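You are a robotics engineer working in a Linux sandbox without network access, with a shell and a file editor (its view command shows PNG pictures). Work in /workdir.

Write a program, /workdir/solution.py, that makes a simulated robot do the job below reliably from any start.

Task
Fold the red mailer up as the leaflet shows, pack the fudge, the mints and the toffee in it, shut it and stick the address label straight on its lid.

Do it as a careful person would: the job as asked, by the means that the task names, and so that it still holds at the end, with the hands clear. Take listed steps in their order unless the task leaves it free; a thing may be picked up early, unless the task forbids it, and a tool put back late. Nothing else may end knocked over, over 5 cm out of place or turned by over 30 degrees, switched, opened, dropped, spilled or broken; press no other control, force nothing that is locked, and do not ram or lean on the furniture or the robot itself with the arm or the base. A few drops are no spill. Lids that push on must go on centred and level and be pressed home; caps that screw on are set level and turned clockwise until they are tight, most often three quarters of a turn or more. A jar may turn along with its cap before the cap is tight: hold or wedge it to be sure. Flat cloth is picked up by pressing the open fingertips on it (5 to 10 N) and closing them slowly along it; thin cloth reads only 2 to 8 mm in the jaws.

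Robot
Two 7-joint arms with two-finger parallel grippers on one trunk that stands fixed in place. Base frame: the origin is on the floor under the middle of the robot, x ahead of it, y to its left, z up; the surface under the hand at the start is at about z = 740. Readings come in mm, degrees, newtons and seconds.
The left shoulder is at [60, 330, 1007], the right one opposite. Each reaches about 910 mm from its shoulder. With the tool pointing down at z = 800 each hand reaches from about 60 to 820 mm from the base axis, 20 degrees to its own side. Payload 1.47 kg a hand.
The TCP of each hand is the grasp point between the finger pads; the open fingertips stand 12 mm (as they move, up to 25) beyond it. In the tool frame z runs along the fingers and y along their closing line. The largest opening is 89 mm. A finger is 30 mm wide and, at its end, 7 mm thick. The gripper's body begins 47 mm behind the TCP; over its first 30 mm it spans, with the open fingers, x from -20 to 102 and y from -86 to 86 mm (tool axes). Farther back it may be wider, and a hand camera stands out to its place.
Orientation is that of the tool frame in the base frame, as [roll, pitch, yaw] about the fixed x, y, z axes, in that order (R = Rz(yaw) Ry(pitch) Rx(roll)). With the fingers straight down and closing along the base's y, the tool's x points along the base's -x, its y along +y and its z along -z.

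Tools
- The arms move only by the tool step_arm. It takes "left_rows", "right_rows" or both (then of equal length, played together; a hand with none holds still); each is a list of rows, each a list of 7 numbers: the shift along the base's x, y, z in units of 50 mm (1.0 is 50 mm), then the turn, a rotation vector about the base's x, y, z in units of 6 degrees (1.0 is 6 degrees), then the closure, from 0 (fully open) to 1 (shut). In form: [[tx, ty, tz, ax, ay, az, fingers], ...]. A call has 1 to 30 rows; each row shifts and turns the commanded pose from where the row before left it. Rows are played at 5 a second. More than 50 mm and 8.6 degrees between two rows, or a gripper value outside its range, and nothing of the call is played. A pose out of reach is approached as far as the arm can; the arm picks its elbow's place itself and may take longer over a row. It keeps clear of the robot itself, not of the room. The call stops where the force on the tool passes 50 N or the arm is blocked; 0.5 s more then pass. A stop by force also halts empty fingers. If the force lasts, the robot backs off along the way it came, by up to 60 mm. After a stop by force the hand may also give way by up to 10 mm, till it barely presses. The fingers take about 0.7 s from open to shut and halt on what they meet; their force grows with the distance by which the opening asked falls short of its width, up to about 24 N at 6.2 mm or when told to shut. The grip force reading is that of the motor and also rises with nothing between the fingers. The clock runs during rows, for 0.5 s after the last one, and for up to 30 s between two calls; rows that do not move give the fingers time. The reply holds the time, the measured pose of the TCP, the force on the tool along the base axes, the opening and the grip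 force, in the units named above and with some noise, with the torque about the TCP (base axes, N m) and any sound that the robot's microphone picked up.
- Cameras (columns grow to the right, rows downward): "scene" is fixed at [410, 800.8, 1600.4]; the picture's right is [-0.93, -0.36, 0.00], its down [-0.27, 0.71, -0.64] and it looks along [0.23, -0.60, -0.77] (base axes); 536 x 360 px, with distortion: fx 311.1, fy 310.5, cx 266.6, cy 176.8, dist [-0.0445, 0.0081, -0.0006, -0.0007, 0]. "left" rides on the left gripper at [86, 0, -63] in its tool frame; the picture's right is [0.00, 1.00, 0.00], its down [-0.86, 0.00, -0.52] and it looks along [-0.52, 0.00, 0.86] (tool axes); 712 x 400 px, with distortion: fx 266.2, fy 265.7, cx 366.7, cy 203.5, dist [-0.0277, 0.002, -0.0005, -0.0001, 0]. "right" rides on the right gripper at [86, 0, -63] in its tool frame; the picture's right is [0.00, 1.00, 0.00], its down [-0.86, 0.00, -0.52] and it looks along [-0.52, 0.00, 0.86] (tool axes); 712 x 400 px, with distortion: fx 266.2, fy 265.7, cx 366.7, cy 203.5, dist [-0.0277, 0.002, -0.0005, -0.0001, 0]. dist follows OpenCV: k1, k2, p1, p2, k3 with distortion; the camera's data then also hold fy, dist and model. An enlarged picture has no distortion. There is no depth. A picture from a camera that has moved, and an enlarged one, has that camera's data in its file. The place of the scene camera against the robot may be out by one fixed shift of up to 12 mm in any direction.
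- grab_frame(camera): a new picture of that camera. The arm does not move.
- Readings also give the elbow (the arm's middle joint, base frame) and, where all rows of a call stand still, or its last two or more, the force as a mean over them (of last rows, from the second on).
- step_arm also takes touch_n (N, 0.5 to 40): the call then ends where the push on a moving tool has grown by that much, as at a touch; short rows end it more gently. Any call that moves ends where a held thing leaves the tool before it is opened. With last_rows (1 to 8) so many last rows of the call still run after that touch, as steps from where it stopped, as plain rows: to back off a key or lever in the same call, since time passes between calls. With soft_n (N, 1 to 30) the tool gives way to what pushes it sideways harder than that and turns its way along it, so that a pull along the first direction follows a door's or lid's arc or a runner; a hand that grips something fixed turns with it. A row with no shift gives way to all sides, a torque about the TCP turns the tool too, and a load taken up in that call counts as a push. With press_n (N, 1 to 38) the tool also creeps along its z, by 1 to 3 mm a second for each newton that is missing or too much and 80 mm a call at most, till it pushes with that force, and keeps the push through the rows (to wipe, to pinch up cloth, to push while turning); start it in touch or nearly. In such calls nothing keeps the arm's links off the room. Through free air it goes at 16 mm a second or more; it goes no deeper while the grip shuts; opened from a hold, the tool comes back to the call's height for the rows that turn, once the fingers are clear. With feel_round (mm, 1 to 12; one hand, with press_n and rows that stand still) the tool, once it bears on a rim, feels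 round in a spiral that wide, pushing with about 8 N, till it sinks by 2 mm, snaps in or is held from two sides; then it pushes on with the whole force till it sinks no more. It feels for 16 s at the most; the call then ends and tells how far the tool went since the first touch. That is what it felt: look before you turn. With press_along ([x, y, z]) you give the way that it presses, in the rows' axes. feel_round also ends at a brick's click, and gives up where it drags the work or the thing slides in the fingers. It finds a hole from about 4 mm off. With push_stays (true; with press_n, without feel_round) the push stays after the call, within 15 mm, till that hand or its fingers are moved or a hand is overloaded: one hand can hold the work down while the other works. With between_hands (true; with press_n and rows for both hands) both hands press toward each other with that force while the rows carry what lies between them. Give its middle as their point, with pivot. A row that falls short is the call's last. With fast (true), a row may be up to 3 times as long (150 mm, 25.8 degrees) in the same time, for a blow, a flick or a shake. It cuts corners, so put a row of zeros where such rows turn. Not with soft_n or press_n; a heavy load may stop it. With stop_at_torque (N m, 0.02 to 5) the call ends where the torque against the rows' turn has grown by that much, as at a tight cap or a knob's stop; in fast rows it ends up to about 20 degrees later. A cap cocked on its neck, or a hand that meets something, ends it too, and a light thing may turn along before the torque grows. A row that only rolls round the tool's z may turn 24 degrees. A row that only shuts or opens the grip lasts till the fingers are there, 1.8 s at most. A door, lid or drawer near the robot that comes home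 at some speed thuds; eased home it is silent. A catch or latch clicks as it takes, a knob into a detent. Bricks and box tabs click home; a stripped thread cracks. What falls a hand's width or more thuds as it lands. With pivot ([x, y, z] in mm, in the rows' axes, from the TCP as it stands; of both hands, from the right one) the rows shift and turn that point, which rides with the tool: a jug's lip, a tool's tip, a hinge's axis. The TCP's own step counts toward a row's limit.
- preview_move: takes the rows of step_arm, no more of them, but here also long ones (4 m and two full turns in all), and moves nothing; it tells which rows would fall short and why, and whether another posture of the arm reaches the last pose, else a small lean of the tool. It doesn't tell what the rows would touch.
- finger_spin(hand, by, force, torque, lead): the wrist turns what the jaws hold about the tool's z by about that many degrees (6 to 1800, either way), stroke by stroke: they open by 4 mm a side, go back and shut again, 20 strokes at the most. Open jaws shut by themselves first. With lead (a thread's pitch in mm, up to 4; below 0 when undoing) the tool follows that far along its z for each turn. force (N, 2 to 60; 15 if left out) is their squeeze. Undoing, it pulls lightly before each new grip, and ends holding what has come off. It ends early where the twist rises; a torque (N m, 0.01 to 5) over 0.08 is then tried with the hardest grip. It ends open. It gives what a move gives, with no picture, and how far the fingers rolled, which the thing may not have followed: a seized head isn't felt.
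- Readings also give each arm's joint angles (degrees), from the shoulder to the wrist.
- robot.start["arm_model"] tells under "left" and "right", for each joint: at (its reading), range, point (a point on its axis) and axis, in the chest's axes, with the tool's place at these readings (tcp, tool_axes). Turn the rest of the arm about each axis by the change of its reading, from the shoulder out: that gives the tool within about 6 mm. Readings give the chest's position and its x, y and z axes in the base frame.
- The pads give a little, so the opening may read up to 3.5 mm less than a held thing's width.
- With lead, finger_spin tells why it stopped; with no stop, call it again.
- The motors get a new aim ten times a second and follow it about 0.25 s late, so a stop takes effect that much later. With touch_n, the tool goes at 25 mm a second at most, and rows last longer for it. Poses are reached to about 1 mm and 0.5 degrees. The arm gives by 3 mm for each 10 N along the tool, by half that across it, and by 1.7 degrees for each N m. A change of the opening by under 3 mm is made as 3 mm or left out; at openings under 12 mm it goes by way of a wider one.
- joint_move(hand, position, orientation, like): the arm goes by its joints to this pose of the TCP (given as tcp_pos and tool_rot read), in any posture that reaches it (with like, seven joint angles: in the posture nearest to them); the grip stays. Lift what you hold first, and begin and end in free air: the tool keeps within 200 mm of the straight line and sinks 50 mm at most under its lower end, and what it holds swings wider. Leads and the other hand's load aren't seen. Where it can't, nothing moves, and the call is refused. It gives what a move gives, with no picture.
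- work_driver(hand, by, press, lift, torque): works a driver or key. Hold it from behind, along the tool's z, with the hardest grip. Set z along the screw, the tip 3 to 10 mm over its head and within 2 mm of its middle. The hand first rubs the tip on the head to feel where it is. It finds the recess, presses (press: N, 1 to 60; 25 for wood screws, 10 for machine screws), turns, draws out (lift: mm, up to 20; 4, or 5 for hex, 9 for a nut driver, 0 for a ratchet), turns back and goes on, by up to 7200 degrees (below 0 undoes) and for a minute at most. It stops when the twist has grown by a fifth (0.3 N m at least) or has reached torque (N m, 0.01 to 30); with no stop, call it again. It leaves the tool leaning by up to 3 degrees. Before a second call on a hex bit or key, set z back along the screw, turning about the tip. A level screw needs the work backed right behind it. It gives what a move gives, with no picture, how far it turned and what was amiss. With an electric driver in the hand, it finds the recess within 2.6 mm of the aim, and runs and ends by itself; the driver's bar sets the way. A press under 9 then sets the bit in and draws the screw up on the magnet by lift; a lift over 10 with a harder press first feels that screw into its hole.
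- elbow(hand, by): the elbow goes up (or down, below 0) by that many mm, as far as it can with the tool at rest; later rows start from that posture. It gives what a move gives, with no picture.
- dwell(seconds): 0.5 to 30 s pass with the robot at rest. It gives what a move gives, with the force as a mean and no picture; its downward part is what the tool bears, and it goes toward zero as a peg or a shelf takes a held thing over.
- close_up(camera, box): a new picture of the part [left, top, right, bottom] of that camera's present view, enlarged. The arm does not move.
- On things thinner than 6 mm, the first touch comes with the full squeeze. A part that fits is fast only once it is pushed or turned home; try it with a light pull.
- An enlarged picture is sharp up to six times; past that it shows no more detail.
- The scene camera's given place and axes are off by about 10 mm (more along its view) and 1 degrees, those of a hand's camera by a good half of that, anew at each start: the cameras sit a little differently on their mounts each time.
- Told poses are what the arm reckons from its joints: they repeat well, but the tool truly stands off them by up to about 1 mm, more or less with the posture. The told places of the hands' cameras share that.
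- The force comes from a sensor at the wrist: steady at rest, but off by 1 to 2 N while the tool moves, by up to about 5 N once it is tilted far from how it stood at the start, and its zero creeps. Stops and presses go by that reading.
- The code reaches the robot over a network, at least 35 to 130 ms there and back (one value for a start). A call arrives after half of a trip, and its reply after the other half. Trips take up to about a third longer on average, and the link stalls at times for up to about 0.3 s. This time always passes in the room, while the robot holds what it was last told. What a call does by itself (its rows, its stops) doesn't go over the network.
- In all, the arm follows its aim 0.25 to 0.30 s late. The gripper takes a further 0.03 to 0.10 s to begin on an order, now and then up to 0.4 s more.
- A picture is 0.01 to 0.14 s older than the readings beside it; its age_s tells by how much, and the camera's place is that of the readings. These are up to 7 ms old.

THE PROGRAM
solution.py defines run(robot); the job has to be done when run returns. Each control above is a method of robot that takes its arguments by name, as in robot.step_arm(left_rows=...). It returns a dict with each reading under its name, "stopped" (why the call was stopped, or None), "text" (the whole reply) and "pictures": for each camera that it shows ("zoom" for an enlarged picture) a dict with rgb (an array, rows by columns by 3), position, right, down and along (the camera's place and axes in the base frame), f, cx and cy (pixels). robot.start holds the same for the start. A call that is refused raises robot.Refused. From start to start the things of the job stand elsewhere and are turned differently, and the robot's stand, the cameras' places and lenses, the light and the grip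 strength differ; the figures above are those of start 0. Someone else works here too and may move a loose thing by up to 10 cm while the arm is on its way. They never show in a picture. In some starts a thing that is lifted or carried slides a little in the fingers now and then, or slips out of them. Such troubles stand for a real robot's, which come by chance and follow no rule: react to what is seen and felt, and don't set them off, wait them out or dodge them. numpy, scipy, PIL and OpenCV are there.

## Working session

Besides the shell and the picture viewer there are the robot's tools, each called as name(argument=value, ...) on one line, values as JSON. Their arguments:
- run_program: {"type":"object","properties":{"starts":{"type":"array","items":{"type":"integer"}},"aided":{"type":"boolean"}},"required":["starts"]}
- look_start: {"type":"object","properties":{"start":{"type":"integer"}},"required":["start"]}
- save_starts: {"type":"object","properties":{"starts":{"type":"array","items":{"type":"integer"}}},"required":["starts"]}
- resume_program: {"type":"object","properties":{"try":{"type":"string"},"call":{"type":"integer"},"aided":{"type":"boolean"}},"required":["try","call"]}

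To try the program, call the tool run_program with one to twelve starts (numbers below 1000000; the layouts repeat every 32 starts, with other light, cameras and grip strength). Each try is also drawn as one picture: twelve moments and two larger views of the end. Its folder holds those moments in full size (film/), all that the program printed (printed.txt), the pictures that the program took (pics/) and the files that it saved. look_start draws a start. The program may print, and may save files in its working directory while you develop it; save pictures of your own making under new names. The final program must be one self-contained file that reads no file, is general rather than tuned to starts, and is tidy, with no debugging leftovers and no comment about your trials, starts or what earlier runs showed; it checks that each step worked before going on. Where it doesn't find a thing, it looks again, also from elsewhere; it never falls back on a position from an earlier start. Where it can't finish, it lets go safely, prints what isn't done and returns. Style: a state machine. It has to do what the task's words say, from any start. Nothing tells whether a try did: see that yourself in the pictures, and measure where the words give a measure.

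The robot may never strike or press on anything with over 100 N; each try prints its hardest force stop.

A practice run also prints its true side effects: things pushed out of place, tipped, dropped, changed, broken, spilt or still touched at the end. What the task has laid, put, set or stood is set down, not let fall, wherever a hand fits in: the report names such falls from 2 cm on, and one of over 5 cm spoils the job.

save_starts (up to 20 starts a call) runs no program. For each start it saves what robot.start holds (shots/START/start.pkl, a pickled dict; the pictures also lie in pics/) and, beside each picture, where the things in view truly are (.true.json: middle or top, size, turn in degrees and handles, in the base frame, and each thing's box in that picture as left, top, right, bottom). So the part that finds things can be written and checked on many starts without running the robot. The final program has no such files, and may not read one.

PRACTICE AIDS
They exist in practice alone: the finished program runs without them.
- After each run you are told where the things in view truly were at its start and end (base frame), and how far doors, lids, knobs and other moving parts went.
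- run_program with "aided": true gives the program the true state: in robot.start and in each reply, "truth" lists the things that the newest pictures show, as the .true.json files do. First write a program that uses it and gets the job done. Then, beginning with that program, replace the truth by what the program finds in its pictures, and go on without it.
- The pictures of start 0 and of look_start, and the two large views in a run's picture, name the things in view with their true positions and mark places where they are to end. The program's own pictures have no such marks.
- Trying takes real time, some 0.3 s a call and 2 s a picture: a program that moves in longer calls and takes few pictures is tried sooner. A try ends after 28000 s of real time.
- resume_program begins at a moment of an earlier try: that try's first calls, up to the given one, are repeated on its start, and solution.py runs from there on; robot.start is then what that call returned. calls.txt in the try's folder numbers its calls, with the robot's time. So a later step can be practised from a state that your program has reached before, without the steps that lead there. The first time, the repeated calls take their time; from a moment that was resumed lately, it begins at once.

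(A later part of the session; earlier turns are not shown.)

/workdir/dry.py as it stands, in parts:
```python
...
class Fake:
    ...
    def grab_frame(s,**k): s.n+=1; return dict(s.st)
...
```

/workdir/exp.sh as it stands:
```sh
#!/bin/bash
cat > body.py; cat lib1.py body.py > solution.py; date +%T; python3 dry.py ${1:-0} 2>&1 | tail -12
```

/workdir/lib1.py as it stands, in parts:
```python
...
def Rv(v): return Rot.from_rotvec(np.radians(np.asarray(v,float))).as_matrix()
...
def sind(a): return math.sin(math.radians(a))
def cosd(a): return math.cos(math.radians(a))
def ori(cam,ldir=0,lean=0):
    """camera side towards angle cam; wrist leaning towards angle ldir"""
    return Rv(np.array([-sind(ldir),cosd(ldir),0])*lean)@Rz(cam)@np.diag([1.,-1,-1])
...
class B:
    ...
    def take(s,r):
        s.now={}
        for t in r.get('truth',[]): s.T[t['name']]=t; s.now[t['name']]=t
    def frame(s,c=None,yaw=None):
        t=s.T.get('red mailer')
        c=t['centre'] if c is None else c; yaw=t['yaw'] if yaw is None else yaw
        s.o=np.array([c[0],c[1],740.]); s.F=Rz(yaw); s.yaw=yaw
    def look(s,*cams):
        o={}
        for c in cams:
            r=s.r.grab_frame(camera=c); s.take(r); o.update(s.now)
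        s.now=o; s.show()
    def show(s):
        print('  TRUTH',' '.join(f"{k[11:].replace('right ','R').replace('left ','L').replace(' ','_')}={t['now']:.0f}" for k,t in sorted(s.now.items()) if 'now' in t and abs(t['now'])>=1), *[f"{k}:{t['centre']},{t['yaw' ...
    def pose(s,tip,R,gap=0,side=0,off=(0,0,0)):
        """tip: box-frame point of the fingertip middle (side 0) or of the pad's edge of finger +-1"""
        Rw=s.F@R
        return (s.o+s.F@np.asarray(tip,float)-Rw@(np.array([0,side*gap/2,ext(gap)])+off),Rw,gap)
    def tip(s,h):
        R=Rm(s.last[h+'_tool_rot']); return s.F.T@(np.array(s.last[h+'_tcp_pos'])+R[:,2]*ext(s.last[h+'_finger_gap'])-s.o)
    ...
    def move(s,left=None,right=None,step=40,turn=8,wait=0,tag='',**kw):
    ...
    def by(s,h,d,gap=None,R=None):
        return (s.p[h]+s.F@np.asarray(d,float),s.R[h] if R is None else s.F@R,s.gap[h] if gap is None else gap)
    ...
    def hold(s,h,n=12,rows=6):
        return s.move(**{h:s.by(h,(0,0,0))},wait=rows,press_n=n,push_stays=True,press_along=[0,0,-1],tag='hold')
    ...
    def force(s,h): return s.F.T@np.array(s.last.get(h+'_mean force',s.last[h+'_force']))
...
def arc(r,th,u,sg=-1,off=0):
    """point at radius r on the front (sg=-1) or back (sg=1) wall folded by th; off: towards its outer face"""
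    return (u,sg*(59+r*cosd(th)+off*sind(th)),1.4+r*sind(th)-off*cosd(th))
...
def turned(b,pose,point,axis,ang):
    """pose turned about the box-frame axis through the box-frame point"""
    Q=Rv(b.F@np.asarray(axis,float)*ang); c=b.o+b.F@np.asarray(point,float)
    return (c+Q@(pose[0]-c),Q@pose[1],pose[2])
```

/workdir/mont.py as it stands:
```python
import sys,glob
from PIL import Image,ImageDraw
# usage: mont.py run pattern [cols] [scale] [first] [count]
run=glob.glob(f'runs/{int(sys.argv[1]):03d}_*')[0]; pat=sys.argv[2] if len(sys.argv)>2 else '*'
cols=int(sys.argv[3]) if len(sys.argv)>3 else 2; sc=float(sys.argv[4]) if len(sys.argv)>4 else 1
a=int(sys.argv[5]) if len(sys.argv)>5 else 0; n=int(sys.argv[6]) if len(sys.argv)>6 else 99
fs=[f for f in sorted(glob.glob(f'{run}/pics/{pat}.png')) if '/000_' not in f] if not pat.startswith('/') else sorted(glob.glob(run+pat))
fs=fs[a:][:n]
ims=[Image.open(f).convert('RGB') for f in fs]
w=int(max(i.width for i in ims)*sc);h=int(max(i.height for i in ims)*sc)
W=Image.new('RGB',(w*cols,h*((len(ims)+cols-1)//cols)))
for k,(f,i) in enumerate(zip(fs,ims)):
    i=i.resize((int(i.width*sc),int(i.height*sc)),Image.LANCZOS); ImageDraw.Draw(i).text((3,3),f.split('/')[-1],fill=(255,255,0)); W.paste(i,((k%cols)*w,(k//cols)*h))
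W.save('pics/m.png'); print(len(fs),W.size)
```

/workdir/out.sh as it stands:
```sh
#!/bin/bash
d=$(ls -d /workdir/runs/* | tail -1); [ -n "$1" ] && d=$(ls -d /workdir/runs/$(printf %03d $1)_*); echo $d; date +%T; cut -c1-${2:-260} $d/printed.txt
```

```bash
cd /workdir; ./out.sh 23 | head -22; python3 mont.py 23 '*scene' 3 1.1
```

```text
/workdir/runs/023_start0
18:13:15
  38.4 tilt       l [-29.7 -63.6   8.6] F[-0.8 -0.4  2.6] g88.4
  TRUTH front_wall=-4 red mailer:[447.0, 74.0, 767.0],-90.0,20
  41.6 under      r [ 73.6 224.2  66.3] F[1.2 1.4 1.1] g0.0
  TRUTH back_wall=-2 front_wall=-5 red mailer:[443.0, 78.0, 764.0],-89.0,19
  44.8 flat       l [-29.8 -58.6   4.5] F[-1.1  1.9  7.3] g89.8
  TRUTH back_wall=16 lid=11 red mailer:[442.0, 80.0, 744.0],-87.0,2
  46.9 hold       l [-29.4 -55.8   0.6] F[-3.8  1.5 17. ] g89.1
  49.1 w190       r [ 74.1 190.6 112.7] F[ 2.7 -0.5 -1.9] g0.0
  TRUTH back_wall=37 front_wall=-5 lid=12 red mailer:[441.0, 80.0, 742.0],-87.0,0
  51.5 w148       r [ 76.  150.2 141.8] F[ 4.4  1.  -0.3] g0.0
  TRUTH back_wall=53 front_wall=-5 lid=11 red mailer:[441.0, 80.0, 742.0],-87.0,0
  53.8 w100       r [ 78.2 104.7 159.5] F[7.3 2.3 3.4] g0.0
  TRUTH back_wall=70 front_wall=-5 lid=11 Rlid_wing=2 red mailer:[441.0, 80.0, 742.0],-87.0,0
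  55.9 w60        r [ 80.2  65.  163. ] F[11.2  1.8  5.3] g0.0
  TRUTH back_wall=85 front_wall=-5 lid=10 Rlid_wing=6 red mailer:[441.0, 80.0, 742.0],-87.0,0
  57.9 w28        r [ 73.5  30.5 155.7] F[0.6 2.9 0.4] g0.0
  TRUTH back_wall=98 front_wall=-6 lid=10 Rlid_wing=2 tuck_flap=-1 red mailer:[441.0, 80.0, 742.0],-87.0,0
  TRUTH back_wall=98 front_wall=-6 lid=10 Rlid_wing=2 tuck_flap=-1 red mailer:[441.0, 80.0, 742.0],-87.0,0
  TRUTH back_wall=45 front_wall=-6 Rlid_wing=1 tuck_flap=-1 red mailer:[441.0, 79.0, 742.0],-87.0,0
  68.0 hold       l [-180.6   -6.5    3.3] F[-2.2 -5.6 18.5] g0.0
5 (1767, 792)
```

View /workdir/pics/m.png

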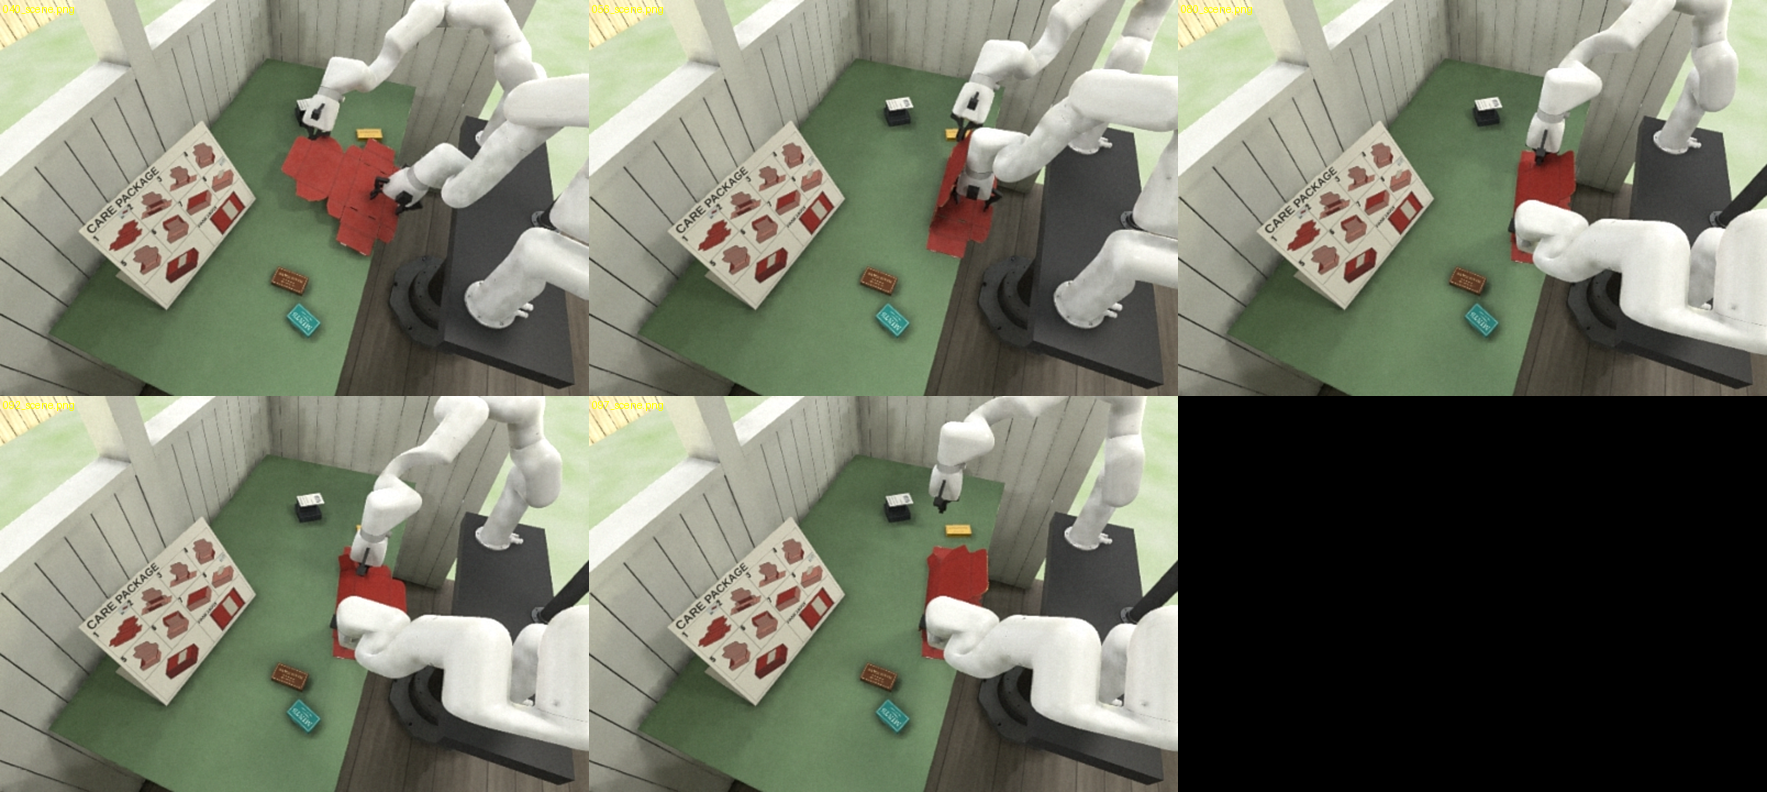

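```bash
cd /workdir; cat >> lib1.py <<'E'
def seen(b,*names):
    for c in ('left','right','scene'):
        b.take(b.r.grab_frame(camera=c))
        if all('red mailer '+n in b.now for n in names): break
    b.show()
E
./exp.sh <<'E'
def go(robot):
    b=B(robot); b.frame()
    ve=372-b.o[0]
    RB=ori(0); RA=ori(90,0,45)
    b.move(left=b.pose((-30,-63,60),RB,88.7),right=b.pose((150,215,170),RA,0))
    b.move(left=b.pose((-30,-63,7),RB,88.7)); b.move(left=b.pose((-30,-63,0),RB,88.7),step=3,wait=1)
    flat=(b.p[L],b.R[L],88.7)
    b.move(left=[turned(b,flat,(0,ve,0),(1,0,0),a) for a in (6,12,18,25)],turn=3,wait=2,tag='tilt'); b.look('left')
    b.move(right=[b.pose((120,222,108),RA,0),b.pose((70,222,62),RA,0)],step=15,tag='under'); b.look('left')
    b.move(left=[turned(b,flat,(0,ve,0),(1,0,0),a) for a in (18,12,6,0,-3)],turn=3,wait=2,tag='flat'); b.look('left')
    b.hold(L,20)
    W=[(196,114),(156,142),(108,157),(68,160),(34,155)]
    for v,z in W:
        b.move(right=b.pose((70,v,z),RA,0),step=10,wait=2,tag=f'w{v}'); b.look('left')
    b.move(right=[b.pose((70,v,z),RA,0) for v,z in W[::-1]],step=15,wait=2); b.look('left'); b.frame()
    RS=ori(-90,180,25)
    b.move(left=[b.by(L,(0,0,60)),b.pose((-190,0,70),RS,0),b.pose((-190,0,10),RS,0)])
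    b.hold(L,22); b.look('left')
    b.move(right=[b.pose((70,v,z),RA,0) for v,z in W[1:]+[(8,148),(-17,138)]],step=10,wait=2,tag=f'w'); b.look('right')
    R2=ori(90)
    def wall(th,r,u=40): return b.pose((u,59+r*cosd(th)+14+1.4,1.4+r*sind(th)+1),R2,0)
    for t in (.2,.4,.6,.8,1):
        b.move(right=b.pose((70-30*t,-17+64*t,138-92*t),ori(90,0,45*(1-t)),0),step=5,wait=2,touch_n=12,tag='slide'); b.look('right')
    for th in (130,140,148,154,160):
        b.move(right=wall(th,52),step=4,wait=2,tag=f'o{th}'); b.look('right')
    b.look('scene')
    b.move(right=[wall(t,56) for t in (150,135,120,105)]+[b.pose((60,100,70),R2,0),b.pose((240,100,110),R2,0)],step=12,wait=2); b.look('left','right')
E
```

```text
18:14:47
call 1 right slack 3 at [754. -58. 927.]
call 6 right slack -7 at [754.  22. 819.]
call 11 right slack -2 at [728.  20. 871.]
call 21 right slack 18 at [728.  20. 871.]
dry ok: calls 51 clock 68
```

resume_program(try="022_start0", call=24, aided=true)

```text
start 0: the program ran to its end; ended at 102 s after 51 calls; force stops 0; side effects: care box left inner is still touched; picture: runs/024_start0/film.png
truly, at the start (base frame, mm): red mailer middle [525.0, 89.0, 741.0], turned -85.0 degrees; fudge middle [573.0, 452.0, 749.0], turned 178.0 degrees; red mailer inside top [529.0, 90.0, 743.0], turned -85.0 degrees; mints middle [502.0, 538.0, 749.0], turned -22.0 degrees; toffee middle [504.0, -200.0, 749.0], turned -159.0 degrees; address label middle [749.0, -229.0, 810.0], turned -56.0 degrees; red mailer right wall top middle [540.0, -75.0, 741.0], turned to 0.0 degrees (shut 90.0, open 0.0); red mailer right outer wall middle [537.0, -43.0, 741.0], turned to -0.0 degrees (shut 90.0, open 0.0); red mailer right inner wall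 middle [543.0, -107.0, 741.0], turned to 0.0 degrees (shut 90.0, open 0.0); red mailer right back ear middle [623.0, -28.0, 741.0], turned to 0.0 degrees (shut 90.0, open 0.0); red mailer right front ear middle [450.0, -44.0, 741.0], turned to -0.0 degrees (shut 90.0, open 0.0); red mailer left front ear middle [426.0, 206.0, 741.0], turned to -0.0 degrees (shut 90.0, open 0.0); red mailer right lid wing middle [710.0, -7.0, 741.0], turned to 0.0 degrees (shut 90.0, open 0.0); red mailer back wall middle [612.0, 97.0, 741.0], turned to -0.0 degrees (shut 90.0, open 0.0); red mailer front wall middle [437.0, 81.0, 741.0], turned to 0.0 degrees (shut 90.0, open 0.0); red mailer left inner wall middle [506.0, 285.0, 741.0], turned to 0.0 degrees (shut 90.0, open 0.0)
truly, at the end (base frame, mm): red mailer middle [446.0, 76.0, 742.0], turned -89.0 degrees; fudge middle [573.0, 452.0, 749.0], turned 178.0 degrees; red mailer inside top [450.0, 76.0, 743.0], turned -89.0 degrees; mints middle [502.0, 538.0, 749.0], turned -22.0 degrees; toffee middle [504.0, -200.0, 749.0], turned -159.0 degrees; address label middle [749.0, -229.0, 810.0], turned -56.0 degrees; red mailer left inner wall middle [444.0, 272.0, 741.0], turned to 0.6 degrees (shut 90.0, open 0.0); red mailer left wall top middle [444.0, 240.0, 741.0], turned to -0.6 degrees (shut 90.0, open 0.0); red mailer left outer wall middle [445.0, 208.0, 741.0], turned to -0.0 degrees (shut 90.0, open 0.0); red mailer left back ear middle [510.0, 202.0, 769.0], turned to -7.3 degrees (shut 90.0, open 0.0); red mailer left front ear middle [358.0, 201.0, 742.0], turned to 0.8 degrees (shut 90.0, open 0.0); red mailer right lid wing middle [519.0, -37.0, 857.0], turned to 0.0 degrees (shut 90.0, open 0.0); red mailer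 left lid wing middle [517.0, 190.0, 857.0], turned to 0.0 degrees (shut 90.0, open 0.0); red mailer right back ear middle [513.0, -50.0, 769.0], turned to -7.3 degrees (shut 90.0, open 0.0); red mailer right inner wall middle [448.0, -121.0, 742.0], turned to -0.0 degrees (shut 90.0, open 0.0); red mailer right wall top middle [447.0, -89.0, 742.0], turned to -0.0 degrees (shut 90.0, open 0.0)
truly, parts that move: red mailer right wall top turns from 90 (shut) to 0 (open) degrees: 0 at the start, 0 to 0 on the way, -0 at the end; red mailer right outer wall turns from 90 (shut) to 0 (open) degrees: -0 at the start, -0 to -0 on the way, 0 at the end; red mailer right inner wall turns from 90 (shut) to 0 (open) degrees: 0 at the start, 0 to 0 on the way, -0 at the end; red mailer right back ear turns from 90 (shut) to 0 (open) degrees: 0 at the start, -22 to 0 on the way, -7.3 at the end; red mailer right front ear turns from 90 (shut) to 0 (open) degrees: -0 at the start, -0 to 0.1 on the way, 0.1 at the end; red mailer left front ear turns from 90 (shut) to 0 (open) degrees: -0 at the start, -0 to 0.8 on the way, 0.8 at the end; red mailer right lid wing turns from 90 (shut) to 0 (open) degrees: 0 at the start, 0 to 0 on the way, 0 at the end; red mailer back wall turns from 90 (shut) to 0 (open) degrees: -0 at the start, -0.9 to 146.5 on the way, 146.5 at the end
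.8] g0.0
  TRUTH back_wall=41 front_wall=-2 lid=10 red mailer:[450.0, 76.0, 742.0],-89.0,0
  53.5 w156       r [ 71.4 155.8 143. ] F[ 1.2  0.3 -0.7] g0.0
  TRUTH back_wall=56 front_wall=-2 lid=10 red mailer:[450.0, 75.0, 742.0],-89.0,0
  56.1 w108       r [ 70.5 108.  158.1] F[ 0.2  0.5 -0.2] g0.0
  TRUTH back_wall=73 front_wall=-2 lid=10 red mailer:[450.0, 75.0, 742.0],-89.0,0
  58.2 w68        r [ 71.   67.9 161.2] F[-0.3  0.6  0.2] g0.0
  TRUTH back_wall=87 front_wall=-2 lid=9 red mailer:[450.0, 75.0, 742.0],-89.0,0
  60.1 w34        r [ 71.1  34.1 156.3] F[0.5 0.7 0.3] g0.0
  TRUTH back_wall=100 front_wall=-2 lid=9 red mailer:[450.0, 75.0, 742.0],-89.0,0
  TRUTH back_wall=48 front_wall=-2 lid=1 red mailer:[450.0, 75.0, 742.0],-89.0,0
  70.4 hold       l [-191.2   -5.5    3.4] F[-2.3 -5.4 18.4] g0.0
  TRUTH lid=1 red mailer:[449.0, 76.0, 742.0],-88.0,0
  76.7 w          r [ 71.2 -18.  139.3] F[-0.1  0.5  0.6] g0.0
  TRUTH lid=6 red mailer:[449.0, 76.0, 742.0],-89.0,0
  78.8 slide      r [ 64.5  -4.9 121.3] F[-0.   0.2  1. ] g0.0
  TRUTH lid=6 red mailer:[449.0, 76.0, 742.0],-89.0,0
  80.9 slide      r [ 58.5   7.8 102.7] F[0.3 0.3 1.3] g0.0
  TRUTH lid=5 red mailer:[449.0, 76.0, 742.0],-89.0,0
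  83.1 slide      r [53.6 20.5 84.3] F[0.3 0.4 1.5] g0.0
  TRUTH back_wall=122 lid=5 red mailer:[449.0, 76.0, 742.0],-89.0,0
  85.2 slide      r [46.9 33.5 66.1] F[0.1 0.7 1.9] g0.0
  TRUTH back_wall=122 lid=3 red mailer:[449.0, 76.0, 742.0],-89.0,0
  87.3 slide      r [41.4 46.  48.1] F[0.8 1.7 2.1] g0.0
  TRUTH back_wall=122 lid=1 red mailer:[449.0, 76.0, 742.0],-89.0,0
  88.8 o130       r [41.2 39.3 44.2] F[0.8 2.5 1. ] g0.0
  TRUTH back_wall=130 lid=1 red mailer:[448.0, 76.0, 742.0],-89.0,0
  90.5 o140       r [40.6 34.8 39.6] F[1.3 3.5 4. ] g0.0
  TRUTH back_wall=137 Lback_ear=-2 lid=1 Rback_ear=-2 red mailer:[448.0, 76.0, 741.0],-89.0,0
  92.0 o148       r [40.1 32.6 36.9] F[3.  4.1 8.6] g0.0
  TRUTH back_wall=140 Lback_ear=-7 lid=1 Rback_ear=-7 red mailer:[448.0, 76.0, 741.0],-89.0,0
  93.5 o154       r [40.3 30.6 34.3] F[ 4.   3.8 12.3] g0.0
  TRUTH back_wall=144 Lback_ear=-15 lid=1 Rback_ear=-15 red mailer:[448.0, 76.0, 741.0],-89.0,0
  95.1 o160       r [39.9 29.6 32.3] F[ 4.5  3.4 15.6] g0.0
  TRUTH back_wall=146 Lback_ear=-22 lid=1 Rback_ear=-22 red mailer:[448.0, 76.0, 741.0],-89.0,0
  TRUTH back_wall=146 Lback_ear=-22 lid=1 Rback_ear=-22 red mailer:[448.0, 76.0, 741.0],-89.0,0
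  TRUTH Lback_ear=-7 Rback_ear=-7 red mailer:[446.0, 76.0, 742.0],-89.0,0
```

```bash
cd /workdir; awk '$2>59 && $2<69' runs/024_start0/calls.txt | tr '\n' ';'; cat >> lib1.py <<'E'
def wallpose(b,sg,th,r,u,R):
    p=arc(r,th,u,sg,1.4); return b.pose((u,p[1]+sg*13.5,p[2]+1),R,0)
def overfold(b,h,sg,u,R,target,r=50,c=135):
    for i in range(9):
        b.move(**{h:wallpose(b,sg,min(c,160),r,u,R)[:1]+(R0:=b.F@R,0)} if c<=160 else {h:(wallpose(b,sg,160,r,u,R)[0]-[0,0,(c-160)*.85],b.F@R,0)},step=4,wait=1)
        t=b.tip(h); th=180-math.degrees(math.atan2(t[2]-3.9,59-sg*t[1]+13.5))
        print('   over',round(c),round(th,1),b.force(h),end=''); b.look(h)
        if th>target-1 or b.force(h)[2]>34: break
        c+=min(12,(target-th)*1.3)
def front(b,target=157):
    b.frame(); RH=ori(-90,180,20); U=45
    b.move(left=[b.pose((-45,15,70),RH,0),b.pose((-45,18,10),RH,0)],right=b.pose((U+30,-140,90),ori(0,-90,25),0))
    b.hold(L,25)
    def scoop(th,pre):
        lam=25; a=np.array([0,-sind(lam),cosd(lam)]); n=np.array([0,cosd(lam),sind(lam)])
        return b.pose(np.array(arc(58,th,U,-1,1.4))-15*a-(6.5-pre)*n,ori(0,-90,lam),0)
    b.move(right=[scoop(0,-10),scoop(0,0)],step=20,tag='scoop')
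    for ths in ((4,8,12),(20,30),(40,50,60)):
        b.move(right=[scoop(t,np.interp(t,[0,4,25,45],[0,3,3,0])) for t in ths],step=4,wait=1,tag='s'); b.look('right')
    def push(th):
        lam=max(0,25-(th-65)*.7); p=np.array(arc(np.interp(th,[65,110],[43,50]),th,U,-1,1.4))
        return b.pose(p-6.5*np.array([0,cosd(lam),sind(lam)]),ori(0,-90,lam),0)
    b.move(right=[push(t) for t in range(70,131,10)],step=6,wait=1,tag='p'); b.look('right')
    def at(c): 
        p=np.array(arc(50,min(c,160),U,-1,1.4)); return b.pose(p+[0,-5,1-max(0,c-160)*.85],ori(0),0)
    c=140
    for i in range(9):
        b.move(right=at(c),step=4,wait=1)
        t=b.tip(R_); th=180-math.degrees(math.atan2(t[2]-3.9,59+t[1]+5))
        print('   over',round(c),round(th,1),b.force(R_),end=''); b.look('right')
        if th>target-1 or b.force(R_)[2]>34: break
        c+=min(12,(target-th)*1.3)
    b.move(right=[at(t) for t in (150,135,120,105,90)]+[b.pose((U,-90,60),ori(0),0),b.pose((U+60,-90,120),ori(0),0)],step=12); b.look('right')
E
./exp.sh <<'E'
def go(robot):
    b=B(robot); RA=ori(90,0,45); b.frame((450,75),-89)
    b.move(left=b.by(L,(0,0,70)),right=b.pose((240,190,130),RA,0))
    b.move(left=b.pose((-45,-10,100),ori(-90,180,20),0),right=b.pose((200,-60,140),ori(0),0)); b.look('left')
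    front(b)
    RS=ori(-90,180,25)
    b.move(left=[b.by(L,(-10,0,80)),b.pose((-190,0,90),RS,0)],right=b.pose((240,100,150),RA,0)); b.look('left'); b.frame()
    b.move(left=b.pose((-190,0,10),RS,0),right=b.pose((150,200,125),RA,0))
    b.hold(L,22)
    W=[(200,114),(156,142),(108,157),(68,160),(34,155),(8,148),(-17,138)]
    b.move(right=[b.pose((70,v,z),RA,0) for v,z in W],step=15,tag=f'w')
    R2=ori(90)
    b.move(right=b.pose((40,47,46),R2,0),step=8,tag='slide')
    overfold(b,R_,1,40,R2,157)
    b.move(right=[wallpose(b,1,t,54,40,R2) for t in (150,135,120,105)]+[b.pose((60,110,60),R2,0),b.pose((240,110,110),R2,0)],step=12,wait=2); b.look('left','right')
    b.move(left=[b.by(L,(0,0,60)),b.pose((-100,-60,240),ori(-90),0)]); b.look('left','scene')
E
```

```text
43 60.1 s step_arm;44 60.2 s grab_frame;45 64.2 s step_arm;46 64.5 s grab_frame;47 68.3 s step_arm;18:18:59
call 25 right slack 22 at [739. -60. 882.]
call 27 right slack 14 at [516.   1. 895.]
dry ok: calls 40 clock 63
```

resume_program(try="024_start0", call=46, aided=true)

```text
start 0: the program ran to its end; ended at 133 s after 47 calls; force stops 0; side effects: none; picture: runs/025_start0/film.png
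truly, at the start (base frame, mm): red mailer middle [525.0, 89.0, 741.0], turned -85.0 degrees; fudge middle [573.0, 452.0, 749.0], turned 178.0 degrees; red mailer inside top [529.0, 90.0, 743.0], turned -85.0 degrees; mints middle [502.0, 538.0, 749.0], turned -22.0 degrees; toffee middle [504.0, -200.0, 749.0], turned -159.0 degrees; address label middle [749.0, -229.0, 810.0], turned -56.0 degrees; red mailer right wall top middle [540.0, -75.0, 741.0], turned to 0.0 degrees (shut 90.0, open 0.0); red mailer right outer wall middle [537.0, -43.0, 741.0], turned to -0.0 degrees (shut 90.0, open 0.0); red mailer right inner wall middle [543.0, -107.0, 741.0], turned to 0.0 degrees (shut 90.0, open 0.0); red mailer right back ear middle [623.0, -28.0, 741.0], turned to 0.0 degrees (shut 90.0, open 0.0); red mailer right front ear middle [450.0, -44.0, 741.0], turned to -0.0 degrees (shut 90.0, open 0.0); red mailer left front ear middle [426.0, 206.0, 741.0], turned to -0.0 degrees (shut 90.0, open 0.0); red mailer right lid wing middle [710.0, -7.0, 741.0], turned to 0.0 degrees (shut 90.0, open 0.0); red mailer back wall middle [612.0, 97.0, 741.0], turned to -0.0 degrees (shut 90.0, open 0.0); red mailer front wall middle [437.0, 81.0, 741.0], turned to 0.0 degrees (shut 90.0, open 0.0); red mailer left inner wall middle [506.0, 285.0, 741.0], turned to 0.0 degrees (shut 90.0, open 0.0)
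truly, at the end (base frame, mm): red mailer middle [447.0, 74.0, 742.0], turned -89.0 degrees; fudge middle [573.0, 452.0, 749.0], turned 178.0 degrees; red mailer inside top [451.0, 75.0, 743.0], turned -89.0 degrees; mints middle [502.0, 538.0, 749.0], turned -22.0 degrees; toffee middle [504.0, -200.0, 749.0], turned -159.0 degrees; address label middle [749.0, -229.0, 810.0], turned -56.0 degrees; red mailer right lid wing middle [513.0, -38.0, 858.0], turned to 0.8 degrees (shut 90.0, open 0.0); red mailer right back ear middle [516.0, -50.0, 769.0], turned to -17.0 degrees (shut 90.0, open 0.0); red mailer tuck flap middle [516.0, 75.0, 939.0], turned to 0.5 degrees (shut 90.0, open 0.0); red mailer right inner wall middle [449.0, -122.0, 742.0], turned to 0.0 degrees (shut 90.0, open 0.0); red mailer left lid wing middle [511.0, 189.0, 858.0], turned to 0.0 degrees (shut 90.0, open 0.0); red mailer right wall top middle [448.0, -90.0, 742.0], turned to 0.0 degrees (shut 90.0, open 0.0); red mailer right outer wall middle [448.0, -58.0, 742.0], turned to 0.1 degrees (shut 90.0, open 0.0); red mailer lid middle [512.0, 75.0, 857.0], turned to 1.0 degrees (shut 90.0, open 0.0); label stand middle [757.0, -224.0, 775.0], turned -56.0 degrees; red mailer left front ear middle [373.0, 198.0, 768.0], turned to -22.1 degrees (shut 90.0, open 0.0)
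truly, parts that move: red mailer right wall top turns from 90 (shut) to 0 (open) degrees: 0 at the start, 0 to 0 on the way, 0 at the end; red mailer right outer wall turns from 90 (shut) to 0 (open) degrees: -0 at the start, -0 to 0.1 on the way, 0.1 at the end; red mailer right inner wall turns from 90 (shut) to 0 (open) degrees: 0 at the start, 0 to 0 on the way, 0 at the end; red mailer right back ear turns from 90 (shut) to 0 (open) degrees: 0 at the start, -36.2 to 0 on the way, -17 at the end; red mailer right front ear turns from 90 (shut) to 0 (open) degrees: -0 at the start, -48.7 to 0.1 on the way, -22.1 at the end; red mailer left front ear turns from 90 (shut) to 0 (open) degrees: -0 at the start, -48.7 to 0.5 on the way, -22.1 at the end; red mailer right lid wing turns from 90 (shut) to 0 (open) degrees: 0 at the start, 0 to 0.8 on the way, 0.8 at the end; red mailer back wall turns from 90 (shut) to 0 (open) degrees: -0 at the start, -0.9 to 151.6 on the way, 151.6 at the end
d mailer:[449.0, 75.0, 742.0],-89.0,0
  73.6 hold       l [-46.5  12.7   3.2] F[-4.6 -6.5 20.4] g0.0
  75.6 scoop      r [  46.8 -118.1  -17.3] F[ 2.  -4.6 -0.5] g0.0
  77.7 s          r [  47.9 -114.6   -5.4] F[ 2.4 -4.8 -3.3] g0.0
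  TRUTH back_wall=44 front_wall=13 red mailer:[455.0, 75.0, 741.0],-88.0,0
  79.8 s          r [  47.6 -108.3   11.8] F[ 1.7 -3.8 -3.1] g0.0
  TRUTH back_wall=44 front_wall=31 red mailer:[455.0, 75.0, 741.0],-88.0,0
  82.5 s          r [ 46.6 -90.4  33.1] F[ 0.  -3.4 -2.5] g0.0
  TRUTH back_wall=44 front_wall=58 red mailer:[455.0, 75.0, 741.0],-87.0,0
  86.2 p          r [ 44.8 -35.3  40.8] F[ 0.3 -3.6  0.9] g0.0
  TRUTH back_wall=44 front_wall=123 red mailer:[456.0, 74.0, 741.0],-87.0,0
   over 140 138.6 [-0.3 -3.5  1.1]  TRUTH back_wall=44 front_wall=133 red mailer:[456.0, 74.0, 741.0],-87.0,0
   over 152 147.9 [ 1.3 -6.5  7.2]  TRUTH back_wall=44 front_wall=141 Lfront_ear=-12 Rfront_ear=-12 red mailer:[456.0, 74.0, 741.0],-87.0,0
   over 164 155.3 [ 4.  -8.2 15.7]  TRUTH back_wall=44 front_wall=148 Lfront_ear=-32 Rfront_ear=-32 red mailer:[456.0, 74.0, 741.0],-87.0,0
   over 166 158.5 [ 2.3 -5.3 12. ]  TRUTH back_wall=44 front_wall=152 Lfront_ear=-49 Rfront_ear=-49 red mailer:[456.0, 74.0, 741.0],-87.0,0
  TRUTH back_wall=44 front_wall=84 Lfront_ear=-22 Rfront_ear=-22 red mailer:[456.0, 74.0, 741.0],-87.0,0
  TRUTH Lfront_ear=-22 red mailer:[454.0, 75.0, 741.0],-87.0,0
 105.3 hold       l [-192.2   -1.6    3.5] F[-2.5 -5.4 18.7] g0.0
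 111.6 w          r [ 71.3 -16.1 139.3] F[-0.  -0.2  1.5] g0.0
 115.2 slide      r [42.2 48.5 47.4] F[0.8 1.5 2.5] g0.0
   over 135 132.7 [1.  1.7 2.9]  TRUTH back_wall=134 Lback_ear=-1 Lfront_ear=-22 lid=1 red mailer:[454.0, 75.0, 741.0],-87.0,0
   over 147 138.6 [1.9 4.9 7.9]  TRUTH back_wall=140 Lback_ear=-6 Lfront_ear=-22 lid=1 Rback_ear=-5 red mailer:[454.0, 75.0, 741.0],-87.0,0
   over 159 143.7 [ 3.1  5.2 16.3]  TRUTH back_wall=144 Lback_ear=-15 Lfront_ear=-22 lid=1 Rback_ear=-15 red mailer:[454.0, 75.0, 741.0],-87.0,0
   over 171 147.7 [ 3.8  3.6 24.9]  TRUTH back_wall=148 Lback_ear=-25 Lfront_ear=-22 lid=1 Rback_ear=-25 red mailer:[454.0, 75.0, 741.0],-87.0,0
   over 183 151.5 [ 5.5  2.4 35.1]  TRUTH back_wall=152 front_wall=84 Lback_ear=-36 Lfront_ear=-22 lid=1 Rback_ear=-36 red mailer:[454.0, 75.0, 741.0],-87.0,0
  TRUTH Lback_ear=-17 Lfront_ear=-22 Rback_ear=-17 red mailer:[447.0, 74.0, 742.0],-89.0,0
  TRUTH Lfront_ear=-22 lid=1 Rback_ear=-17 red mailer:[447.0, 74.0, 742.0],-89.0,0
```

```bash
cd /workdir; tail -3 runs/025_start0/calls.txt; cat >> lib1.py <<'E'
def other(h): return L if h==R_ else R_
def holdbase(b,h,n=18):
    s=1 if h==R_ else -1; RH=ori(-90,90-90*s,15)
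    b.move(**{h:[b.pose((s*45,-15,130),RH,0),b.pose((s*35,-5,10),RH,0)]}); b.hold(h,n)
def ear(b,h,sg,top=155,z=16):
    s=1 if h==R_ else -1
    def at(phi,r=36,dz=0):
        lean=np.interp(phi,[10,70],[40,0]) if sg>0 else 0; back=np.interp(phi,[70,130],[0,15]) if sg>0 else 0
        R=Rv([back,0,0])@ori(-90,90-90*s,lean)
        d=np.array([s*cosd(phi),-sg*sind(phi)]); n=np.array([s*sind(phi),sg*cosd(phi)])   # along the ear, outer normal
        off=1.4+6.5*abs(n[0])+14*abs(n[1])
        p=np.array([s*99.8,sg*60.5])+r*d+off*n
        return b.pose((*p,z+dz),R,0)
    a=at(-45); up=(a[0]-a[1][:,2]*90,a[1],0)
    b.move(**{h:[up,a]},tag='ear0')
    name=('right' if s>0 else 'left')+(' back ear' if sg>0 else ' front ear')
    for seg in (range(-30,91,15),range(100,top+1,10),[top]):
        b.move(**{h:[at(p) for p in seg]},step=10,wait=1,tag='ear'); b.look(other(h))
    e=at(85); b.move(**{h:[at(130),at(105),e,at(75,36),b.by(h,(0,0,0))][:4]},step=10)
    b.move(**{h:b.by(h,(s*25,-sg*10,90))}); b.look(other(h))
E
./exp.sh runs/025_start0/state.pkl <<'E'
def go(robot):
    b=B(robot); b.look('left'); b.frame()
    holdbase(b,L)
    b.move(right=b.pose((250,60,140),ori(-90,0,20),0))
    ear(b,R_,1); ear(b,R_,-1)
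    b.move(left=b.by(L,(-20,-10,130)),right=b.pose((200,-30,160),ori(-90),0)); b.move(left=b.pose((-250,60,140),ori(-90,180,20),0)); b.look('left','right','scene'); b.frame()
    holdbase(b,R_)
    ear(b,L,1); ear(b,L,-1)
    b.move(left=b.pose((-200,-30,160),ori(-90),0)); b.look('left','right','scene')
E
```

```text
91 132.9 s step_arm
92 133.0 s grab_frame
93 133.1 s grab_frame
18:22:50
dry ok: calls 55 clock 199
```

resume_program(try="025_start0", call=93, aided=true)

```text
start 0: the program ran to its end; ended at 204 s after 55 calls; force stops 1, the hardest at 50 N; side effects: care box is still touched; picture: runs/026_start0/film.png
truly, at the start (base frame, mm): red mailer middle [525.0, 89.0, 741.0], turned -85.0 degrees; fudge middle [573.0, 452.0, 749.0], turned 178.0 degrees; red mailer inside top [529.0, 90.0, 743.0], turned -85.0 degrees; mints middle [502.0, 538.0, 749.0], turned -22.0 degrees; toffee middle [504.0, -200.0, 749.0], turned -159.0 degrees; address label middle [749.0, -229.0, 810.0], turned -56.0 degrees; red mailer right wall top middle [540.0, -75.0, 741.0], turned to 0.0 degrees (shut 90.0, open 0.0); red mailer right outer wall middle [537.0, -43.0, 741.0], turned to -0.0 degrees (shut 90.0, open 0.0); red mailer right inner wall middle [543.0, -107.0, 741.0], turned to 0.0 degrees (shut 90.0, open 0.0); red mailer right back ear middle [623.0, -28.0, 741.0], turned to 0.0 degrees (shut 90.0, open 0.0); red mailer right front ear middle [450.0, -44.0, 741.0], turned to -0.0 degrees (shut 90.0, open 0.0); red mailer left front ear middle [426.0, 206.0, 741.0], turned to -0.0 degrees (shut 90.0, open 0.0); red mailer right lid wing middle [710.0, -7.0, 741.0], turned to 0.0 degrees (shut 90.0, open 0.0); red mailer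 back wall middle [612.0, 97.0, 741.0], turned to -0.0 degrees (shut 90.0, open 0.0); red mailer front wall middle [437.0, 81.0, 741.0], turned to 0.0 degrees (shut 90.0, open 0.0); red mailer left inner wall middle [506.0, 285.0, 741.0], turned to 0.0 degrees (shut 90.0, open 0.0)
truly, at the end (base frame, mm): red mailer middle [474.0, 41.0, 741.0], turned -86.0 degrees; fudge middle [573.0, 452.0, 749.0], turned 178.0 degrees; red mailer inside top [478.0, 41.0, 743.0], turned -86.0 degrees; mints middle [502.0, 538.0, 749.0], turned -22.0 degrees; toffee middle [508.0, -211.0, 749.0], turned -171.0 degrees; address label middle [749.0, -229.0, 810.0], turned -56.0 degrees; red mailer front wall middle [413.0, 36.0, 770.0], turned to 84.5 degrees (shut 90.0, open 0.0); red mailer right front ear middle [446.0, -61.0, 772.0], turned to 91.1 degrees (shut 90.0, open 0.0); red mailer back wall middle [555.0, 46.0, 760.0], turned to 40.0 degrees (shut 90.0, open 0.0); red mailer left front ear middle [424.0, 155.0, 771.0], turned to 48.4 degrees (shut 90.0, open 0.0); red mailer left outer wall middle [465.0, 173.0, 742.0], turned to 0.1 degrees (shut 90.0, open 0.0); red mailer right outer wall middle [483.0, -92.0, 742.0], turned to 0.0 degrees (shut 90.0, open 0.0); red mailer right back ear middle [546.0, -63.0, 778.0], turned to 70.9 degrees (shut 90.0, open 0.0); red mailer left back ear middle [547.0, 172.0, 758.0], turned to -3.9 degrees (shut 90.0, open 0.0); red mailer left wall top middle [463.0, 205.0, 742.0], turned to -0.5 degrees (shut 90.0, open 0.0); red mailer lid middle [622.0, 51.0, 815.0], turned to -1.0 degrees (shut 90.0, open 0.0)
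truly, parts that move: red mailer right wall top turns from 90 (shut) to 0 (open) degrees: 0 at the start, 0 to 0.1 on the way, 0.1 at the end; red mailer right outer wall turns from 90 (shut) to 0 (open) degrees: -0 at the start, -0 to 0.3 on the way, 0 at the end; red mailer right inner wall turns from 90 (shut) to 0 (open) degrees: 0 at the start, 0 to 0 on the way, 0 at the end; red mailer right back ear turns from 90 (shut) to 0 (open) degrees: 0 at the start, -36.2 to 137 on the way, 70.9 at the end; red mailer right front ear turns from 90 (shut) to 0 (open) degrees: -0 at the start, -22.1 to 171.1 on the way, 91.1 at the end; red mailer left front ear turns from 90 (shut) to 0 (open) degrees: -0 at the start, -48.7 to 91 on the way, 48.4 at the end; red mailer right lid wing turns from 90 (shut) to 0 (open) degrees: 0 at the start, 0 to 127.3 on the way, 53.5 at the end; red mailer back wall turns from 90 (shut) to 0 (open) degrees: -0 at the start, -0 to 151.6 on the way, 40 at the end
] g0.0
  TRUTH back_wall=72 front_wall=78 Lback_ear=-16 Lfront_ear=-22 Rback_ear=72 Rfront_ear=166 red mailer:[455.0, 80.0, 741.0],-86.0,0
 165.0 ear        r [ 74.2 -29.1  15.3] F[ 0.4  0.8 -0.1] g0.0
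  TRUTH back_wall=72 front_wall=77 Lback_ear=-16 Lfront_ear=-22 Rback_ear=72 Rfront_ear=171 red mailer:[455.0, 80.0, 741.0],-86.0,0
  TRUTH back_wall=72 front_wall=76 Lback_ear=-16 Lfront_ear=-22 Rback_ear=72 Rfront_ear=92 Rlid_wing=54 red mailer:[455.0, 80.0, 741.0],-86.0,0
  TRUTH Lback_ear=-16 Rback_ear=72 Rfront_ear=92 Rlid_wing=54 red mailer:[454.0, 80.0, 741.0],-86.0,0
 176.7 hold       r [33.9 -3.7  3.6] F[ 3.7 -4.  14.6] g0.0
  NOTE ['stopped in row 6 (right hand): the force on the tool passed its limit at 50 N (the readings are from after the stop); the commanded pose is now the measured one']
 178.5 ear0       l [-140.9   98.2   43. ] F[ 1.2  0.7 -1.2] g0.0
 183.2 ear        l [-106.9   23.4   16.9] F[-0.5 -0.1  0.4] g0.0
  TRUTH back_wall=35 front_wall=76 Lback_ear=-3 Lfront_ear=-22 Rback_ear=71 Rfront_ear=92 red mailer:[457.0, 79.0, 741.0],-88.0,0
 185.3 ear        l [-76.5  27.5  16.8] F[-1.  -0.2  0.7] g0.0
  TRUTH back_wall=35 front_wall=76 Lback_ear=-3 Lfront_ear=-22 Rback_ear=71 Rfront_ear=92 red mailer:[457.0, 79.0, 741.0],-88.0,0
 186.4 ear        l [-73.8  29.2  16.6] F[-0.8 -0.4  0.6] g0.0
  TRUTH back_wall=35 front_wall=76 Lback_ear=-3 Lfront_ear=-22 Rback_ear=71 Rfront_ear=92 red mailer:[457.0, 79.0, 741.0],-88.0,0
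  TRUTH back_wall=35 front_wall=76 Lback_ear=-3 Lfront_ear=-22 Rback_ear=71 Rfront_ear=92 red mailer:[457.0, 79.0, 741.0],-88.0,0
 191.7 ear0       l [-113.4  -98.5   16.2] F[-0.  -0.1  0.5] g0.0
 195.7 ear        l [-107.   -24.7   16.5] F[-1.8 -0.3 -0.1] g0.0
  TRUTH back_wall=38 front_wall=91 Lback_ear=-4 Lfront_ear=83 Rback_ear=71 Rfront_ear=91 red mailer:[466.0, 68.0, 741.0],-91.0,0
 197.9 ear        l [-76.8 -27.9  17.2] F[-3.   0.5  1. ] g0.0
  TRUTH back_wall=40 front_wall=87 Lback_ear=-4 Lfront_ear=90 Rback_ear=71 Rfront_ear=91 red mailer:[474.0, 42.0, 741.0],-87.0,0
 199.0 ear        l [-73.6 -29.4  17.4] F[-2.5  0.1  3. ] g0.0
  TRUTH back_wall=40 front_wall=86 Lback_ear=-4 Lfront_ear=91 Rback_ear=71 Rfront_ear=91 red mailer:[474.0, 40.0, 741.0],-86.0,0
  TRUTH back_wall=40 front_wall=84 Lback_ear=-4 Lfront_ear=48 Rback_ear=71 Rfront_ear=91 red mailer:[474.0, 41.0, 741.0],-86.0,0
  TRUTH back_wall=40 front_wall=84 Lback_ear=-4 Lfront_ear=48 lid=-1 Rback_ear=71 Rfront_ear=91 red mailer:[474.0, 41.0, 741.0],-86.0,0
```

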